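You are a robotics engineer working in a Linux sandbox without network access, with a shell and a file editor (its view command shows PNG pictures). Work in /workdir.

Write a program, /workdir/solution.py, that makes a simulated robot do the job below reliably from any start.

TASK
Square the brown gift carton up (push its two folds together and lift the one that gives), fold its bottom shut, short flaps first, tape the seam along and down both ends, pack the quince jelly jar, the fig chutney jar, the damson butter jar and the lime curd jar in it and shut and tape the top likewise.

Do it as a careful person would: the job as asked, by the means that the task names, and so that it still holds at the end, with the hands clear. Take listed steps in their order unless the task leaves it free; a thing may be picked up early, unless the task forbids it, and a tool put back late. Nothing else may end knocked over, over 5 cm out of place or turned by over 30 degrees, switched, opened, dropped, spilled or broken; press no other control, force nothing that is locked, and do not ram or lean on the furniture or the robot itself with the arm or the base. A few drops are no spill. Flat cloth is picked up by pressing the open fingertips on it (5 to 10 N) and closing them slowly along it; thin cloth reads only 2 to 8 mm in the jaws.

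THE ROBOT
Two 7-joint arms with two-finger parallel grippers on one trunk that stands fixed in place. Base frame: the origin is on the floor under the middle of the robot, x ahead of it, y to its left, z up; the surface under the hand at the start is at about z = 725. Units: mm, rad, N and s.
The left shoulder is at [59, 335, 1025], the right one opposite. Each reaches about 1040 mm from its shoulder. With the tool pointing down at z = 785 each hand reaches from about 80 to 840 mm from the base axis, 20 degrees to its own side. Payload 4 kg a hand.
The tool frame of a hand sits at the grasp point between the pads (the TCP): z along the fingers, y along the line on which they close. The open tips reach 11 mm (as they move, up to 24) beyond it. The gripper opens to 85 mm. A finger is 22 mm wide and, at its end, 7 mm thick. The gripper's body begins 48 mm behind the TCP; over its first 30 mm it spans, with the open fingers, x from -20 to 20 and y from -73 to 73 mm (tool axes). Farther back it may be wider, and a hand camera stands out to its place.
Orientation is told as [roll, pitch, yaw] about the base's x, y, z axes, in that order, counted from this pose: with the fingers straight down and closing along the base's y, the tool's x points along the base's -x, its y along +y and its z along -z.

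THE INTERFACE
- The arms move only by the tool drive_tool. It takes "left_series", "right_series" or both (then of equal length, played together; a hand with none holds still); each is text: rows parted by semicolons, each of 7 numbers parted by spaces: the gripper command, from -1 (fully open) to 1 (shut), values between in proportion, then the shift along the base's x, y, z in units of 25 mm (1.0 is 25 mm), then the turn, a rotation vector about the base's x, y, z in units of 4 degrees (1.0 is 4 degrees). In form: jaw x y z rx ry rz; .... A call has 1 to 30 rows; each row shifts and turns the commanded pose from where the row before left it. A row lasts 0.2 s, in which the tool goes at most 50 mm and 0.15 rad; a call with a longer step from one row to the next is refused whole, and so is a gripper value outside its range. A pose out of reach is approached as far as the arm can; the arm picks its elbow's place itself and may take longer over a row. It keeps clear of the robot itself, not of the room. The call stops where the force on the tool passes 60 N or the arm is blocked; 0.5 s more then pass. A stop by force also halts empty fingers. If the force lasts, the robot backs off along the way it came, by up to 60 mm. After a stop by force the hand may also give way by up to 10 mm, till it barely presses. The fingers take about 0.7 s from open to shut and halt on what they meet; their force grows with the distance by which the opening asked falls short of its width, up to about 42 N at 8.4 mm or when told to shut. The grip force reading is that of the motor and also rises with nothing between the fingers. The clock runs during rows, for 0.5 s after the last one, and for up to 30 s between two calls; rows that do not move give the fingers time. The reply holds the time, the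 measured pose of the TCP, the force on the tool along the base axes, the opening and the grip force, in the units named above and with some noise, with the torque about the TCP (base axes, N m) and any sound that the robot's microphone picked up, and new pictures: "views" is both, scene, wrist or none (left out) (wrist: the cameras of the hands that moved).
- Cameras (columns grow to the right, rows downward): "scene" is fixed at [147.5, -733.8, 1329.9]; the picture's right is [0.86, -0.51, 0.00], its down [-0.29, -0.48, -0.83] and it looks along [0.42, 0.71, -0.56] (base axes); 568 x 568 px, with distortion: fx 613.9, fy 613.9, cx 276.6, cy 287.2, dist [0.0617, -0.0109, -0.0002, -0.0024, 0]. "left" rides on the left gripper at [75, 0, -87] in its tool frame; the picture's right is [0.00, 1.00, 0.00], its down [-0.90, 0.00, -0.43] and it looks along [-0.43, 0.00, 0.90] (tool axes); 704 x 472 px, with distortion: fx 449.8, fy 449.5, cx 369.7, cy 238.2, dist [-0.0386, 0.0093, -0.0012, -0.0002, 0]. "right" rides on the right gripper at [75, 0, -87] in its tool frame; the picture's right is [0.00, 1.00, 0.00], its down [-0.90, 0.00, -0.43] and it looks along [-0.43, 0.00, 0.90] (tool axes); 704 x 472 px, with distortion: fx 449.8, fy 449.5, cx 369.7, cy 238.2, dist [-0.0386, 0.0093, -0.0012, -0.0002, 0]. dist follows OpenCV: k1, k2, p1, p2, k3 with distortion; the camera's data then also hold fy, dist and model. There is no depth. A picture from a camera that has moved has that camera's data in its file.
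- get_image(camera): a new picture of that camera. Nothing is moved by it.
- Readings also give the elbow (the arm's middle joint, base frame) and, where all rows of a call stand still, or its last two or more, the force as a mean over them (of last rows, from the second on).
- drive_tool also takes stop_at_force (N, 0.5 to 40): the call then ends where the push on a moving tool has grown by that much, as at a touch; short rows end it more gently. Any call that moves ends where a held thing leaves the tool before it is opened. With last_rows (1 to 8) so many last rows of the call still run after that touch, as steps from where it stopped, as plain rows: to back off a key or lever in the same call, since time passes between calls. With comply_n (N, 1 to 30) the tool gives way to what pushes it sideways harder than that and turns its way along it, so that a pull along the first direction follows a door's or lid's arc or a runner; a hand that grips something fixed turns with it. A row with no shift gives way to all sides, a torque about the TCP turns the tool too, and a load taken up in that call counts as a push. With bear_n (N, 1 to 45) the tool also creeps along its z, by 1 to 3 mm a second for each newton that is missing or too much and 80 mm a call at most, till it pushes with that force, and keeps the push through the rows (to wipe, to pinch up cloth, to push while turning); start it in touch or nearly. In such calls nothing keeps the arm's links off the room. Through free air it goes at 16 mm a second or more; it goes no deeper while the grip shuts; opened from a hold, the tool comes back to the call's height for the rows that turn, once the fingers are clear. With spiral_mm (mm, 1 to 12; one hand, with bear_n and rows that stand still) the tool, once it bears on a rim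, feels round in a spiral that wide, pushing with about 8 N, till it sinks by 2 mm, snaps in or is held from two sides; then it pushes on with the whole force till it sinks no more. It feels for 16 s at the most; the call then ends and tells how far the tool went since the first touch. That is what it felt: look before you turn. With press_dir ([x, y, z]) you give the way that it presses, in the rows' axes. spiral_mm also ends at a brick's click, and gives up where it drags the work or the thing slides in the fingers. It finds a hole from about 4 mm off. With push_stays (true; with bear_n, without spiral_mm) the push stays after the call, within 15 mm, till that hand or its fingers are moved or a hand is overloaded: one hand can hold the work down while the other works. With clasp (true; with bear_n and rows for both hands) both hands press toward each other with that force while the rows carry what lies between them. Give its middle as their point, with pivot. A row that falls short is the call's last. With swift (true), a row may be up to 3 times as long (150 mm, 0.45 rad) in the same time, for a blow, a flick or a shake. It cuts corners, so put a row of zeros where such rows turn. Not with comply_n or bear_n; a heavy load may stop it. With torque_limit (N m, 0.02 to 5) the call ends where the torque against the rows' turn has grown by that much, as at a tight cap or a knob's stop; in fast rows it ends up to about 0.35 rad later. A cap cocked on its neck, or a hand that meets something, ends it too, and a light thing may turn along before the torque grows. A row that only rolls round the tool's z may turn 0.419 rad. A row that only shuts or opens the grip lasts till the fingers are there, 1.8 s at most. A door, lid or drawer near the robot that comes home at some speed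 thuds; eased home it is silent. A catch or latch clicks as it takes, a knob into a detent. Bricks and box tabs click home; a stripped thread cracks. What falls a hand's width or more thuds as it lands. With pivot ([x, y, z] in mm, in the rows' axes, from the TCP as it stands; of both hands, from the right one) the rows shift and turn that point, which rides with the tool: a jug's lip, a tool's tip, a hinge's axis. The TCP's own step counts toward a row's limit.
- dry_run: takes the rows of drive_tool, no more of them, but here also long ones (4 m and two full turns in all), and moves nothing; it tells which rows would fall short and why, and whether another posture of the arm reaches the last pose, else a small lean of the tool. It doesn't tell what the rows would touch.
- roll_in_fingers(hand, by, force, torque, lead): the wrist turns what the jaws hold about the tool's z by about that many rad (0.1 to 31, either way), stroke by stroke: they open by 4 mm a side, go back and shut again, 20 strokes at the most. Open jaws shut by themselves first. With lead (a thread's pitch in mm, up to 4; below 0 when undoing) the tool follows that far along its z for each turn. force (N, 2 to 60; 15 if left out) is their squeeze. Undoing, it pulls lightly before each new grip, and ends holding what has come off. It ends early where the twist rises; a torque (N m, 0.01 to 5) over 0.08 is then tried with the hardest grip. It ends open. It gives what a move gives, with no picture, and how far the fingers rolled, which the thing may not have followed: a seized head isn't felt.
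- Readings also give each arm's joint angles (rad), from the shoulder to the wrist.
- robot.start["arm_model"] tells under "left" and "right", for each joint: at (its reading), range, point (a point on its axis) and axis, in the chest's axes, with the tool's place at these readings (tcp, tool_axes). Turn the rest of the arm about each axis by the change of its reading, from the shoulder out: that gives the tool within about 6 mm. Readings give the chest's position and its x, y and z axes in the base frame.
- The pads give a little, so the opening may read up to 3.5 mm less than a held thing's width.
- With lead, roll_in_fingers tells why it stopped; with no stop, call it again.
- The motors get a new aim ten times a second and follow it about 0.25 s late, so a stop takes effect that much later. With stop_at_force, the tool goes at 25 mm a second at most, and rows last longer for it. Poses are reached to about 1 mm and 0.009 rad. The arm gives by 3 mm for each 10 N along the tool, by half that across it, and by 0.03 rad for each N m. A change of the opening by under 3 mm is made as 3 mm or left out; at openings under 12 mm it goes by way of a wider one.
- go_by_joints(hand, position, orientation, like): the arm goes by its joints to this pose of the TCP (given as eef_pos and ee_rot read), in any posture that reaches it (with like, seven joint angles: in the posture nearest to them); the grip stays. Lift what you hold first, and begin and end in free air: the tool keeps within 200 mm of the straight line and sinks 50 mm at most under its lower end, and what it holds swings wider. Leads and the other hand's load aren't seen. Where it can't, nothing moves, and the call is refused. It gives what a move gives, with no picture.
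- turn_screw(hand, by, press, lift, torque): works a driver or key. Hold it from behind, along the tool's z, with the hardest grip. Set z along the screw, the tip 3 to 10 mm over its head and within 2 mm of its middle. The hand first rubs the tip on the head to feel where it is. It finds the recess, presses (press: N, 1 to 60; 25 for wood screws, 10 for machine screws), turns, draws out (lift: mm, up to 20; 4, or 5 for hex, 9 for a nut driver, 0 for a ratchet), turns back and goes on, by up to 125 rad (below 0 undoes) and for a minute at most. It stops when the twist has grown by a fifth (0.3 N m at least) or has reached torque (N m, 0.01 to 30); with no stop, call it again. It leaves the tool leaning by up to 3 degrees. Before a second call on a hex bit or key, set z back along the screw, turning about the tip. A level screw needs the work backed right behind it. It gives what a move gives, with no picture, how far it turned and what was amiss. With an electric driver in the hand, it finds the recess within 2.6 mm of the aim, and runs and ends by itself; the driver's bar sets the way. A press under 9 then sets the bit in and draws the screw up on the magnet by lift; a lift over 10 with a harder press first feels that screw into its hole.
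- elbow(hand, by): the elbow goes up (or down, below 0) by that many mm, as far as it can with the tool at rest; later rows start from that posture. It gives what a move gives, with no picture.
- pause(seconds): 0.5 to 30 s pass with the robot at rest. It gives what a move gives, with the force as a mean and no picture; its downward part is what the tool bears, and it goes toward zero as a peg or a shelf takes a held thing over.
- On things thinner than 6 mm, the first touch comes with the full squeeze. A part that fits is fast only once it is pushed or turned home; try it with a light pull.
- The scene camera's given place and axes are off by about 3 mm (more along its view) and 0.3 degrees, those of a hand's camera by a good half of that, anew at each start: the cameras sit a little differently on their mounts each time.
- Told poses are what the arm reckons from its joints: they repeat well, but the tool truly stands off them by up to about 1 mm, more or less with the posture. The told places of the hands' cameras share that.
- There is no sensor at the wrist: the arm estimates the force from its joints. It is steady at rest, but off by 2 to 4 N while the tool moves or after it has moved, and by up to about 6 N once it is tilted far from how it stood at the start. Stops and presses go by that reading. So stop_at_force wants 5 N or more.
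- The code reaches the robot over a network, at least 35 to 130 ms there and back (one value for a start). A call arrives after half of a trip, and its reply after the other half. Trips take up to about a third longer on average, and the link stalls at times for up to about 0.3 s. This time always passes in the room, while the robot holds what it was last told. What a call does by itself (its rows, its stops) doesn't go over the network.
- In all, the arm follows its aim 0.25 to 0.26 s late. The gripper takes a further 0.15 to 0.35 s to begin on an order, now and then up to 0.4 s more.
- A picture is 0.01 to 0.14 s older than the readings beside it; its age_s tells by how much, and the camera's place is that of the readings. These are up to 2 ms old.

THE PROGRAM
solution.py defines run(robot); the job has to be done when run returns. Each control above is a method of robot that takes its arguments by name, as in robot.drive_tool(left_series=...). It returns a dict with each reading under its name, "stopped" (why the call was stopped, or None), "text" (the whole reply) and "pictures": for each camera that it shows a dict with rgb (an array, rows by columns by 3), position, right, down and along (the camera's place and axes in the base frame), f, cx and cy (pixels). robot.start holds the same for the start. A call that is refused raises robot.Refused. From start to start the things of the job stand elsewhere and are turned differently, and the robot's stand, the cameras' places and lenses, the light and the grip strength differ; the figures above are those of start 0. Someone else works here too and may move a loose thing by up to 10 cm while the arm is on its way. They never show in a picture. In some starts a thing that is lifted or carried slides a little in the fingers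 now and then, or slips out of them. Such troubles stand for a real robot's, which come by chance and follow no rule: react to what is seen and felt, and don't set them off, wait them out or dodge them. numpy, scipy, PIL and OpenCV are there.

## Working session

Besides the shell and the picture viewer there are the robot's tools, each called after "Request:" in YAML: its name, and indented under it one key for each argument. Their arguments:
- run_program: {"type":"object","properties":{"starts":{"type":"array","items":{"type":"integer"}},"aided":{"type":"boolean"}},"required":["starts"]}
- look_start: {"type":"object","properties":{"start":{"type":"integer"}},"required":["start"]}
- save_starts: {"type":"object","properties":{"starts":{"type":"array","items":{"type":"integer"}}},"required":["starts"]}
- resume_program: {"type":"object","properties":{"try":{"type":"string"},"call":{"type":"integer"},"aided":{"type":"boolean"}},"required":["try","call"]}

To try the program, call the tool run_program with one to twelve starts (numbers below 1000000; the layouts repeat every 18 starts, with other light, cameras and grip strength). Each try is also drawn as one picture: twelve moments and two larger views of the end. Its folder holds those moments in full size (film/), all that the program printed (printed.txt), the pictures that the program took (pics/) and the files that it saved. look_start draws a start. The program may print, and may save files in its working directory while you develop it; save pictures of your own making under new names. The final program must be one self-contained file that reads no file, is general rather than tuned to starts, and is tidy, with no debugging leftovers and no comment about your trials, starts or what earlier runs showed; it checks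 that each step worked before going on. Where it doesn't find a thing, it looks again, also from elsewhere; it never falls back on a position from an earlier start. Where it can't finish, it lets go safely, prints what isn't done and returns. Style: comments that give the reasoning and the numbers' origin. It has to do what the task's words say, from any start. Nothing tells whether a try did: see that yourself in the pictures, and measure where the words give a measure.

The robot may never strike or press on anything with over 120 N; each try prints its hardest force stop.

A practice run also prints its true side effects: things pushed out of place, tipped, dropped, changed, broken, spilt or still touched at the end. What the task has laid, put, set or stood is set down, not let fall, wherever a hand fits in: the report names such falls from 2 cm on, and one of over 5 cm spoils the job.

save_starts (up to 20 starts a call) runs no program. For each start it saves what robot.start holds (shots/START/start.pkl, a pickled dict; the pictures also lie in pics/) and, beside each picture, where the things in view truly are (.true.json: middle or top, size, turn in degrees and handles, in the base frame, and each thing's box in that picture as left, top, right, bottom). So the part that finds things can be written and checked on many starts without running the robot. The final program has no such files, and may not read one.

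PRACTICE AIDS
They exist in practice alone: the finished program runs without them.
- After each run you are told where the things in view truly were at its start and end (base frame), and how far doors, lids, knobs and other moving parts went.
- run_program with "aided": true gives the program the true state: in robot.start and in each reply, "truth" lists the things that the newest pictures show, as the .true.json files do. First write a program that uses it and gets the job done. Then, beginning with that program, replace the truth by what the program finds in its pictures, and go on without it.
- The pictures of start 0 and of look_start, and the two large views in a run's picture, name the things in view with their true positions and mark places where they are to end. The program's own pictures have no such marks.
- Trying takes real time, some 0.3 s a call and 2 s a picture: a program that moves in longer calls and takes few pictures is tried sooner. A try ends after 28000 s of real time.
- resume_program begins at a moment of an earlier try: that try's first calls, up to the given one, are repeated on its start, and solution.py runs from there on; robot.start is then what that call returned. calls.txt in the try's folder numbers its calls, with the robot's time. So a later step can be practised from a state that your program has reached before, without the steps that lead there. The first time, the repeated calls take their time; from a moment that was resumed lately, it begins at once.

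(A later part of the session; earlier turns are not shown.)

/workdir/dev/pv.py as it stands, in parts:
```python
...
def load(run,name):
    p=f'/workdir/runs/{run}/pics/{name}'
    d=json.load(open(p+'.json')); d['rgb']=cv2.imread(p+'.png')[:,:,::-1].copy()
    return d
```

Request:
run_program:
  starts: [200,201,202,203,204,205]

```text
start 200: the program ran to its end; ended at 1426 s after 613 calls; force stops 0; side effects: none; picture: runs/080_start200/film.png
truly, at the start (base frame, mm): brown gift carton middle [513.0, -157.0, 727.0], turned 177.0 degrees; quince jelly jar middle [432.0, 168.0, 760.0], turned 179.0 degrees; brown gift carton inside top [515.0, -115.0, 798.0], turned 177.0 degrees; fig chutney jar middle [347.0, 153.0, 760.0], turned -172.0 degrees; damson butter jar middle [448.0, 80.0, 760.0], turned -163.0 degrees; lime curd jar middle [364.0, 64.0, 760.0], turned -154.0 degrees; brown gift carton left wall middle [538.0, -158.0, 733.0], turned to 2.0 degrees (shut 90.0, open 0.0); brown gift carton left top flap middle [535.0, -238.0, 733.0], turned to 0.0 degrees (shut 90.0, open 0.0); brown gift carton left bottom flap middle [542.0, -78.0, 733.0], turned to 0.0 degrees (shut 90.0, open 0.0); brown gift carton front top flap middle [509.0, -241.0, 727.0], turned to 0.0 degrees (shut 90.0, open 0.0); brown gift carton front bottom flap middle [517.0, -73.0, 727.0], turned to 0.0 degrees (shut 90.0, open 0.0); yellow jar tray middle [398.0, 116.0, 731.0], turned -169.0 degrees; brown gift carton back wall middle [373.0, -150.0, 736.0], turned to 178.0 degrees (shut 90.0, open 0.0); brown gift carton back top flap middle [369.0, -234.0, 736.0], turned to 0.0 degrees (shut 90.0, open 0.0); brown gift carton back bottom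 flap middle [377.0, -66.0, 736.0], turned to 0.0 degrees (shut 90.0, open 0.0); brown gift carton right top flap middle [345.0, -229.0, 729.0], turned to -0.0 degrees (shut 90.0, open 0.0)
truly, at the end (base frame, mm): brown gift carton middle [483.0, -274.0, 775.0], turned -180.0 degrees; lime curd jar middle [437.0, -203.0, 763.0], turned -154.0 degrees; brown gift carton front top flap middle [483.0, -238.0, 823.0], turned to 90.3 degrees (shut 90.0, open 0.0); red tape gun middle [479.0, -555.0, 754.0], turned 1.0 degrees; brown gift carton left top flap middle [540.0, -203.0, 819.0], turned to 90.0 degrees (shut 90.0, open 0.0); brown gift carton right top flap middle [418.0, -201.0, 819.0], turned to 90.0 degrees (shut 90.0, open 0.0); yellow jar tray middle [398.0, 116.0, 731.0], turned -169.0 degrees; brown gift carton back top flap middle [476.0, -166.0, 823.0], turned to 90.3 degrees (shut 90.0, open 0.0); brown gift carton right wall middle [382.0, -203.0, 775.0], turned to 87.3 degrees (shut 90.0, open 0.0); brown gift carton left wall middle [576.0, -202.0, 775.0], turned to 87.3 degrees (shut 90.0, open 0.0); brown gift carton front bottom flap middle [483.0, -238.0, 727.0], turned to 90.0 degrees (shut 90.0, open 0.0); brown gift carton back wall middle [476.0, -131.0, 775.0], turned to 92.7 degrees (shut 90.0, open 0.0); teal shorts middle [660.0, 363.0, 761.0], its own corners (two of the hem, then the upper outer ends) [[621.0, 315.0, 730.0], [731.0, 335.0, 730.0], [748.0, 312.0, 754.0], [618.0, 272.0, 734.0]], the middle of its top edge [746.0, 355.0, 774.0], 20% lying open; brown gift carton back bottom flap middle [476.0, -166.0, 727.0], turned to 90.0 degrees (shut 90.0, open 0.0)
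truly, parts that move: brown gift carton left wall turns from 90 (shut) to 0 (open) degrees: 2 at the start, 2 to 135 on the way, 87.3 at the end; brown gift carton left top flap turns from 90 (shut) to 0 (open) degrees: 0 at the start, 0 to 97.9 on the way, 90 at the end; brown gift carton left bottom flap turns from 90 (shut) to 0 (open) degrees: 0 at the start, 0 to 97.2 on the way, 89.7 at the end; brown gift carton front top flap turns from 90 (shut) to 0 (open) degrees: 0 at the start, -65.6 to 90.5 on the way, 90.3 at the end; brown gift carton front bottom flap turns from 90 (shut) to 0 (open) degrees: 0 at the start, -1.5 to 90.5 on the way, 90 at the end; brown gift carton back wall turns from 90 (shut) to 0 (open) degrees: 178 at the start, 45 to 178 on the way, 92.7 at the end; brown gift carton back top flap turns from 90 (shut) to 0 (open) degrees: 0 at the start, -65.1 to 90.3 on the way, 90.3 at the end; brown gift carton back bottom flap turns from 90 (shut) to 0 (open) degrees: 0 at the start, -3.5 to 90.3 on the way, 90 at the end
shut and tape the bottom: the gun is not in the hand as it should be
The carton is packed, shut and taped.

start 201: the program ran to its end; ended at 1165 s after 531 calls; force stops 0; side effects: none; picture: runs/080_start201/film.png
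truly, at the start (base frame, mm): brown gift carton middle [415.0, -131.0, 727.0], turned -118.0 degrees; quince jelly jar middle [538.0, 220.0, 760.0], turned -174.0 degrees; brown gift carton inside top [377.0, -111.0, 798.0], turned -118.0 degrees; fig chutney jar middle [457.0, 193.0, 760.0], turned -165.0 degrees; damson butter jar middle [566.0, 134.0, 760.0], turned -156.0 degrees; lime curd jar middle [485.0, 107.0, 760.0], turned -147.0 degrees; brown gift carton left top flap middle [497.0, -146.0, 733.0], turned to 0.0 degrees (shut 90.0, open 0.0); brown gift carton front top flap middle [489.0, -170.0, 727.0], turned to 0.0 degrees (shut 90.0, open 0.0); yellow jar tray middle [511.0, 164.0, 731.0], turned -162.0 degrees; brown gift carton left wall middle [426.0, -108.0, 733.0], turned to 2.0 degrees (shut 90.0, open 0.0); brown gift carton back top flap middle [424.0, -293.0, 736.0], turned to 0.0 degrees (shut 90.0, open 0.0); parcel leaflet middle [771.0, -58.0, 858.0], turned -89.0 degrees; brown gift carton left bottom flap middle [356.0, -71.0, 733.0], turned to 0.0 degrees (shut 90.0, open 0.0); brown gift carton back wall middle [349.0, -254.0, 736.0], turned to 178.0 degrees (shut 90.0, open 0.0); brown gift carton front bottom flap middle [340.0, -92.0, 727.0], turned to 0.0 degrees (shut 90.0, open 0.0); teal shorts middle [610.0, 463.0, 761.0], its own corners (two of the hem, then the upper outer ends) [[571.0, 415.0, 730.0], [681.0, 435.0, 730.0], [698.0, 412.0, 754.0], [568.0, 372.0, 734.0]], the middle of its top edge [696.0, 455.0, 774.0], 20% lying open
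truly, at the end (base frame, mm): brown gift carton middle [482.0, -272.0, 775.0], turned -180.0 degrees; lime curd jar middle [433.0, -201.0, 763.0], turned -146.0 degrees; brown gift carton front top flap middle [482.0, -236.0, 823.0], turned to 90.3 degrees (shut 90.0, open 0.0); red tape gun middle [445.0, -427.0, 754.0], turned -18.0 degrees; brown gift carton left top flap middle [540.0, -201.0, 819.0], turned to 90.0 degrees (shut 90.0, open 0.0); brown gift carton right top flap middle [417.0, -199.0, 819.0], turned to 90.0 degrees (shut 90.0, open 0.0); yellow jar tray middle [512.0, 164.0, 731.0], turned -162.0 degrees; brown gift carton back top flap middle [475.0, -164.0, 823.0], turned to 90.3 degrees (shut 90.0, open 0.0); brown gift carton left wall middle [575.0, -200.0, 775.0], turned to 87.3 degrees (shut 90.0, open 0.0); brown gift carton right wall middle [381.0, -200.0, 775.0], turned to 87.3 degrees (shut 90.0, open 0.0); brown gift carton back wall middle [475.0, -128.0, 775.0], turned to 92.7 degrees (shut 90.0, open 0.0); brown gift carton back bottom flap middle [475.0, -164.0, 727.0], turned to 90.0 degrees (shut 90.0, open 0.0)
truly, parts that move: brown gift carton left top flap turns from 90 (shut) to 0 (open) degrees: 0 at the start, 0 to 100.3 on the way, 90 at the end; brown gift carton front top flap turns from 90 (shut) to 0 (open) degrees: 0 at the start, -65.6 to 90.6 on the way, 90.3 at the end; brown gift carton left wall turns from 90 (shut) to 0 (open) degrees: 2 at the start, 2 to 135 on the way, 87.3 at the end; brown gift carton back top flap turns from 90 (shut) to 0 (open) degrees: 0 at the start, -64.7 to 90.3 on the way, 90.3 at the end; brown gift carton left bottom flap turns from 90 (shut) to 0 (open) degrees: 0 at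 the start, 0 to 99 on the way, 89.7 at the end; brown gift carton back wall turns from 90 (shut) to 0 (open) degrees: 178 at the start, 45 to 178 on the way, 92.7 at the end; brown gift carton front bottom flap turns from 90 (shut) to 0 (open) degrees: 0 at the start, -1.5 to 90.6 on the way, 90 at the end; brown gift carton right top flap turns from 90 (shut) to 0 (open) degrees: -0 at the start, -0 to 98.9 on the way, 90 at the end
The carton is packed, shut and taped.

start 202: the program ran to its end; ended at 1261 s after 542 calls; force stops 0; side effects: none; picture: runs/080_start202/film.png
truly, at the start (base frame, mm): brown gift carton middle [417.0, -181.0, 727.0], turned -114.0 degrees; quince jelly jar middle [345.0, 142.0, 760.0], turned -67.0 degrees; brown gift carton inside top [379.0, -164.0, 798.0], turned -114.0 degrees; fig chutney jar middle [394.0, 71.0, 760.0], turned -58.0 degrees; damson butter jar middle [419.0, 193.0, 760.0], turned -49.0 degrees; lime curd jar middle [468.0, 123.0, 760.0], turned -40.0 degrees; brown gift carton left top flap middle [501.0, -190.0, 733.0], turned to 0.0 degrees (shut 90.0, open 0.0); brown gift carton front top flap middle [494.0, -215.0, 727.0], turned to 0.0 degrees (shut 90.0, open 0.0); brown gift carton left wall middle [427.0, -158.0, 733.0], turned to 2.0 degrees (shut 90.0, open 0.0); brown gift carton left bottom flap middle [354.0, -126.0, 733.0], turned to 0.0 degrees (shut 90.0, open 0.0); parcel leaflet middle [782.0, -164.0, 858.0], turned -93.0 degrees; brown gift carton front bottom flap middle [341.0, -147.0, 727.0], turned to 0.0 degrees (shut 90.0, open 0.0); brown gift carton back top flap middle [438.0, -343.0, 736.0], turned to 0.0 degrees (shut 90.0, open 0.0); yellow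 jar tray middle [406.0, 132.0, 731.0], turned -55.0 degrees; brown gift carton back wall middle [361.0, -309.0, 736.0], turned to 178.0 degrees (shut 90.0, open 0.0); brown gift carton right top flap middle [424.0, -364.0, 729.0], turned to -0.0 degrees (shut 90.0, open 0.0)
truly, at the end (base frame, mm): brown gift carton middle [468.0, -283.0, 775.0], turned 174.0 degrees; lime curd jar middle [428.0, -209.0, 763.0], turned -40.0 degrees; brown gift carton front top flap middle [472.0, -247.0, 823.0], turned to 90.3 degrees (shut 90.0, open 0.0); red tape gun middle [448.0, -489.0, 754.0], turned 0.0 degrees; brown gift carton left top flap middle [533.0, -219.0, 819.0], turned to 90.0 degrees (shut 90.0, open 0.0); brown gift carton right top flap middle [412.0, -203.0, 819.0], turned to 90.0 degrees (shut 90.0, open 0.0); yellow jar tray middle [406.0, 132.0, 731.0], turned -55.0 degrees; brown gift carton back top flap middle [473.0, -175.0, 823.0], turned to 90.3 degrees (shut 90.0, open 0.0); brown gift carton left wall middle [569.0, -222.0, 775.0], turned to 87.3 degrees (shut 90.0, open 0.0); brown gift carton right wall middle [376.0, -200.0, 775.0], turned to 87.3 degrees (shut 90.0, open 0.0); brown gift carton front bottom flap middle [472.0, -247.0, 727.0], turned to 90.0 degrees (shut 90.0, open 0.0); brown gift carton back wall middle [477.0, -139.0, 775.0], turned to 92.7 degrees (shut 90.0, open 0.0); brown gift carton back bottom flap middle [473.0, -175.0, 727.0], turned to 90.0 degrees (shut 90.0, open 0.0); teal shorts middle [610.0, 413.0, 761.0], its own corners (two of the hem, then the upper outer ends) [[571.0, 365.0, 730.0], [681.0, 385.0, 730.0], [698.0, 362.0, 754.0], [568.0, 322.0, 734.0]], the middle of its top edge [696.0, 405.0, 774.0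], 20% lying open
truly, parts that move: brown gift carton left top flap turns from 90 (shut) to 0 (open) degrees: 0 at the start, 0 to 98.3 on the way, 90 at the end; brown gift carton front top flap turns from 90 (shut) to 0 (open) degrees: 0 at the start, -65.7 to 90.5 on the way, 90.3 at the end; brown gift carton left wall turns from 90 (shut) to 0 (open) degrees: 2 at the start, 2 to 135 on the way, 87.3 at the end; brown gift carton left bottom flap turns from 90 (shut) to 0 (open) degrees: 0 at the start, 0 to 99 on the way, 89.7 at the end; brown gift carton front bottom flap turns from 90 (shut) to 0 (open) degrees: 0 at the start, -1.5 to 90.6 on the way, 90 at the end; brown gift carton back top flap turns from 90 (shut) to 0 (open) degrees: 0 at the start, -65 to 90.3 on the way, 90.3 at the end; brown gift carton back wall turns from 90 (shut) to 0 (open) degrees: 178 at the start, 45 to 178 on the way, 92.7 at the end; brown gift carton right top flap turns from 90 (shut) to 0 (open) degrees: -0 at the start, -0 to 97.3 on the way, 90 at the end
shut and tape the top: what was carried left the hand
The carton is packed, shut and taped.

start 203: the program ran to its end; ended at 1165 s after 525 calls; force stops 0; side effects: none; picture: runs/080_start203/film.png
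truly, at the start (base frame, mm): brown gift carton middle [469.0, -143.0, 727.0], turned -96.0 degrees; quince jelly jar middle [431.0, 116.0, 760.0], turned 10.0 degrees; brown gift carton inside top [427.0, -138.0, 798.0], turned -96.0 degrees; fig chutney jar middle [510.0, 149.0, 760.0], turned 19.0 degrees; damson butter jar middle [397.0, 199.0, 760.0], turned 28.0 degrees; lime curd jar middle [476.0, 232.0, 760.0], turned 37.0 degrees; brown gift carton left top flap middle [551.0, -126.0, 733.0], turned to 0.0 degrees (shut 90.0, open 0.0); brown gift carton left wall middle [472.0, -118.0, 733.0], turned to 2.0 degrees (shut 90.0, open 0.0); brown gift carton front top flap middle [553.0, -151.0, 727.0], turned to 0.0 degrees (shut 90.0, open 0.0); brown gift carton left bottom flap middle [392.0, -109.0, 733.0], turned to 0.0 degrees (shut 90.0, open 0.0); brown gift carton back top flap middle [538.0, -290.0, 736.0], turned to 0.0 degrees (shut 90.0, open 0.0); brown gift carton back wall middle [455.0, -282.0, 736.0], turned to 178.0 degrees (shut 90.0, open 0.0); brown gift carton front bottom flap middle [386.0, -134.0, 727.0], turned to 0.0 degrees (shut 90.0, open 0.0); brown gift carton right wall middle [452.0, -307.0, 729.0], turned to 2.0 degrees (shut 90.0, open 0.0); brown gift carton back bottom flap middle [371.0, -273.0, 736.0], turned to 0.0 degrees (shut 90.0, open 0.0); brown gift carton right bottom flap middle [373.0, -298.0, 729.0], turned to -0.0 degrees (shut 90.0, open 0.0)
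truly, at the end (base frame, mm): brown gift carton middle [482.0, -273.0, 775.0], turned 179.0 degrees; lime curd jar middle [434.0, -203.0, 763.0], turned 36.0 degrees; brown gift carton front top flap middle [482.0, -237.0, 823.0], turned to 90.3 degrees (shut 90.0, open 0.0); red tape gun middle [477.0, -470.0, 754.0], turned 2.0 degrees; brown gift carton left top flap middle [541.0, -203.0, 819.0], turned to 90.0 degrees (shut 90.0, open 0.0); yellow jar tray middle [453.0, 174.0, 731.0], turned 22.0 degrees; brown gift carton right top flap middle [418.0, -199.0, 819.0], turned to 90.0 degrees (shut 90.0, open 0.0); brown gift carton back top flap middle [477.0, -165.0, 823.0], turned to 90.3 degrees (shut 90.0, open 0.0); brown gift carton left wall middle [576.0, -202.0, 775.0], turned to 87.3 degrees (shut 90.0, open 0.0); brown gift carton right wall middle [383.0, -200.0, 775.0], turned to 87.3 degrees (shut 90.0, open 0.0); brown gift carton back wall middle [477.0, -129.0, 775.0], turned to 92.7 degrees (shut 90.0, open 0.0)
truly, parts that move: brown gift carton left top flap turns from 90 (shut) to 0 (open) degrees: 0 at the start, 0 to 99.6 on the way, 90 at the end; brown gift carton left wall turns from 90 (shut) to 0 (open) degrees: 2 at the start, 2 to 135 on the way, 87.3 at the end; brown gift carton front top flap turns from 90 (shut) to 0 (open) degrees: 0 at the start, -65.1 to 90.6 on the way, 90.3 at the end; brown gift carton left bottom flap turns from 90 (shut) to 0 (open) degrees: 0 at the start, 0 to 98.3 on the way, 89.7 at the end; brown gift carton back top flap turns from 90 (shut) to 0 (open) degrees: 0 at the start, -64.5 to 90.3 on the way, 90.3 at the end; brown gift carton back wall turns from 90 (shut) to 0 (open) degrees: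 178 at the start, 45 to 178 on the way, 92.7 at the end; brown gift carton front bottom flap turns from 90 (shut) to 0 (open) degrees: 0 at the start, -1.4 to 90.6 on the way, 90 at the end; brown gift carton right wall turns from 90 (shut) to 0 (open) degrees: 2 at the start, 2 to 135 on the way, 87.3 at the end
The carton is packed, shut and taped.

start 204: the program ran to its end; ended at 1195 s after 528 calls; force stops 0; side effects: none; picture: runs/080_start204/film.png
truly, at the start (base frame, mm): brown gift carton middle [517.0, -225.0, 727.0], turned -102.0 degrees; quince jelly jar middle [370.0, 78.0, 760.0], turned -7.0 degrees; brown gift carton inside top [476.0, -216.0, 798.0], turned -102.0 degrees; fig chutney jar middle [455.0, 86.0, 760.0], turned 2.0 degrees; damson butter jar middle [362.0, 168.0, 760.0], turned 11.0 degrees; lime curd jar middle [448.0, 176.0, 760.0], turned 20.0 degrees; yellow jar tray middle [409.0, 127.0, 731.0], turned 5.0 degrees; brown gift carton left bottom flap middle [444.0, -184.0, 733.0], turned to 0.0 degrees (shut 90.0, open 0.0); brown gift carton front bottom flap middle [435.0, -207.0, 727.0], turned to 0.0 degrees (shut 90.0, open 0.0); brown gift carton left wall middle [522.0, -201.0, 733.0], turned to 2.0 degrees (shut 90.0, open 0.0); brown gift carton back bottom flap middle [405.0, -344.0, 736.0], turned to 0.0 degrees (shut 90.0, open 0.0); brown gift carton left top flap middle [600.0, -218.0, 733.0], turned to 0.0 degrees (shut 90.0, open 0.0); brown gift carton back wall middle [487.0, -362.0, 736.0], turned to 178.0 degrees (shut 90.0, open 0.0); brown gift carton front top flap middle [599.0, -243.0, 727.0], turned to 0.0 degrees (shut 90.0, open 0.0); brown gift carton right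 bottom flap middle [403.0, -369.0, 729.0], turned to -0.0 degrees (shut 90.0, open 0.0); brown gift carton right wall middle [482.0, -387.0, 729.0], turned to 2.0 degrees (shut 90.0, open 0.0)
truly, at the end (base frame, mm): brown gift carton middle [485.0, -270.0, 775.0], turned 180.0 degrees; lime curd jar middle [439.0, -198.0, 763.0], turned 20.0 degrees; brown gift carton front top flap middle [485.0, -234.0, 823.0], turned to 90.3 degrees (shut 90.0, open 0.0); brown gift carton left top flap middle [543.0, -200.0, 819.0], turned to 89.9 degrees (shut 90.0, open 0.0); brown gift carton right top flap middle [421.0, -197.0, 819.0], turned to 89.9 degrees (shut 90.0, open 0.0); yellow jar tray middle [409.0, 127.0, 731.0], turned 5.0 degrees; red tape gun middle [466.0, -587.0, 754.0], turned 5.0 degrees; brown gift carton back top flap middle [479.0, -162.0, 823.0], turned to 90.3 degrees (shut 90.0, open 0.0); brown gift carton right wall middle [385.0, -198.0, 775.0], turned to 87.3 degrees (shut 90.0, open 0.0); brown gift carton left wall middle [579.0, -198.0, 775.0], turned to 87.3 degrees (shut 90.0, open 0.0); brown gift carton back wall middle [479.0, -127.0, 775.0], turned to 92.7 degrees (shut 90.0, open 0.0); teal shorts middle [660.0, 363.0, 761.0], its own corners (two of the hem, then the upper outer ends) [[621.0, 315.0, 730.0], [731.0, 335.0, 730.0], [748.0, 312.0, 754.0], [618.0, 272.0, 734.0]], the middle of its top edge [746.0, 355.0, 774.0], 20% lying open
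truly, parts that move: brown gift carton left bottom flap turns from 90 (shut) to 0 (open) degrees: 0 at the start, 0 to 98.4 on the way, 89.7 at the end; brown gift carton front bottom flap turns from 90 (shut) to 0 (open) degrees: 0 at the start, -1.4 to 90.6 on the way, 90 at the end; brown gift carton left wall turns from 90 (shut) to 0 (open) degrees: 2 at the start, 2 to 135 on the way, 87.3 at the end; brown gift carton back bottom flap turns from 90 (shut) to 0 (open) degrees: 0 at the start, -3.8 to 90.3 on the way, 90 at the end; brown gift carton left top flap turns from 90 (shut) to 0 (open) degrees: 0 at the start, 0 to 99.6 on the way, 89.9 at the end; brown gift carton back wall turns from 90 (shut) to 0 (open) degrees: 178 at the start, 45 to 178 on the way, 92.7 at the end; brown gift carton front top flap turns from 90 (shut) to 0 (open) degrees: 0 at the start, -66.4 to 90.6 on the way, 90.3 at the end; brown gift carton right bottom flap turns from 90 (shut) to 0 (open) degrees: -0 at the start, -5.7 to 99.5 on the way, 89.7 at the end
The carton is packed, shut and taped.

start 205: the program ran to its end; ended at 1340 s after 595 calls; force stops 0; side effects: none; picture: runs/080_start205/film.png
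truly, at the start (base frame, mm): brown gift carton middle [465.0, -88.0, 727.0], turned -115.0 degrees; quince jelly jar middle [514.0, 143.0, 760.0], turned 64.0 degrees; brown gift carton inside top [427.0, -70.0, 798.0], turned -115.0 degrees; fig chutney jar middle [535.0, 227.0, 760.0], turned 73.0 degrees; damson butter jar middle [427.0, 165.0, 760.0], turned 82.0 degrees; lime curd jar middle [448.0, 249.0, 760.0], turned 91.0 degrees; teal shorts middle [611.0, 463.0, 761.0], its own corners (two of the hem, then the upper outer ends) [[571.0, 415.0, 730.0], [681.0, 435.0, 730.0], [698.0, 412.0, 754.0], [568.0, 371.0, 734.0]], the middle of its top edge [696.0, 455.0, 774.0], 20% lying open; brown gift carton left top flap middle [548.0, -100.0, 733.0], turned to 0.0 degrees (shut 90.0, open 0.0); brown gift carton left wall middle [476.0, -65.0, 733.0], turned to 2.0 degrees (shut 90.0, open 0.0); brown gift carton front top flap middle [541.0, -124.0, 727.0], turned to 0.0 degrees (shut 90.0, open 0.0); shallow washing tub middle [620.0, 465.0, 743.0], turned 0.0 degrees; brown gift carton left bottom flap middle [403.0, -31.0, 733.0], turned to 0.0 degrees (shut 90.0, open 0.0); brown gift carton front bottom flap middle [389.0, -52.0, 727.0], turned to 0.0 degrees (shut 90.0, open 0.0); parcel leaflet middle [780.0, -150.0, 858.0], turned -90.0 degrees; brown gift carton back top flap middle [481.0, -250.0, 736.0], turned to 0.0 degrees (shut 90.0, open 0.0); yellow jar tray middle [481.0, 196.0, 731.0], turned 76.0 degrees
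truly, at the end (base frame, mm): brown gift carton middle [483.0, -275.0, 775.0], turned -180.0 degrees; lime curd jar middle [434.0, -207.0, 763.0], turned 91.0 degrees; brown gift carton front top flap middle [483.0, -240.0, 823.0], turned to 90.3 degrees (shut 90.0, open 0.0); red tape gun middle [432.0, -459.0, 754.0], turned -1.0 degrees; brown gift carton left top flap middle [541.0, -205.0, 819.0], turned to 90.0 degrees (shut 90.0, open 0.0); brown gift carton right top flap middle [418.0, -202.0, 819.0], turned to 90.0 degrees (shut 90.0, open 0.0); yellow jar tray middle [481.0, 196.0, 731.0], turned 76.0 degrees; brown gift carton back top flap middle [476.0, -168.0, 823.0], turned to 90.3 degrees (shut 90.0, open 0.0); brown gift carton right wall middle [383.0, -204.0, 775.0], turned to 87.3 degrees (shut 90.0, open 0.0); brown gift carton left wall middle [576.0, -203.0, 775.0], turned to 87.3 degrees (shut 90.0, open 0.0); brown gift carton back wall middle [476.0, -132.0, 775.0], turned to 92.7 degrees (shut 90.0, open 0.0); brown gift carton back bottom flap middle [476.0, -168.0, 727.0], turned to 90.0 degrees (shut 90.0, open 0.0)
truly, parts that move: brown gift carton left top flap turns from 90 (shut) to 0 (open) degrees: 0 at the start, 0 to 98.8 on the way, 90 at the end; brown gift carton left wall turns from 90 (shut) to 0 (open) degrees: 2 at the start, 2 to 135 on the way, 87.3 at the end; brown gift carton front top flap turns from 90 (shut) to 0 (open) degrees: 0 at the start, -66 to 90.5 on the way, 90.3 at the end; brown gift carton left bottom flap turns from 90 (shut) to 0 (open) degrees: 0 at the start, 0 to 96.6 on the way, 89.7 at the end; brown gift carton front bottom flap turns from 90 (shut) to 0 (open) degrees: 0 at the start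, -1.5 to 90.5 on the way, 90 at the end; brown gift carton back top flap turns from 90 (shut) to 0 (open) degrees: 0 at the start, -63.5 to 90.3 on the way, 90.3 at the end; brown gift carton back wall turns from 90 (shut) to 0 (open) degrees: 178 at the start, 45 to 178 on the way, 92.7 at the end; brown gift carton right bottom flap turns from 90 (shut) to 0 (open) degrees: -0 at the start, -5.9 to 97.7 on the way, 89.7 at the end
shut and tape the bottom: what was carried left the hand
The carton is packed, shut and taped.
```

```bash
cd /workdir; cat > dev/ver.py <<'EOF'
import sys,glob,json,cv2,numpy as np
rows=[]
for run in sys.argv[1:]:
    P=[(f[:-5],json.load(open(f))) for f in sorted(glob.glob(f'/workdir/runs/{run}/pics/*_right.json'))]
    def idx(z,slant): return [i for i,(f,d) in enumerate(P) if abs(d['position'][2]-z)<8 and (abs(d['along'][2]+0.9)<0.02 if slant else d['along'][2]<-0.995)]
    b=idx(1112,True)[-2:]; t=idx(1043,True)[-2:]; held=idx(1093,False)[0]
    jars=max(i for i in idx(1203,False) if i<held)
    sel=[b[0]-1,*b,jars,t[0]-1,*t]
    ims=[]
    for i in sel:
        im=cv2.imread(P[i][0]+'.png'); sl=i in b+t
        im=im[40:440,170:570] if sl else im[88:388,220:520]
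        im=cv2.resize(im,(220,220),interpolation=cv2.INTER_AREA); s=run.split('start')[1]+':'+P[i][0][-9:-6]
        cv2.putText(im,s,(3,13),0,.45,(0,0,0),3); cv2.putText(im,s,(3,13),0,.45,(0,255,255),1); ims.append(im)
    rows.append(np.hstack(ims))
cv2.imwrite('/workdir/tmp/m.png',np.vstack(rows))
EOF
python dev/ver.py 080_start20{0,1,2,3,4,5}
```

```text
(no output)
```

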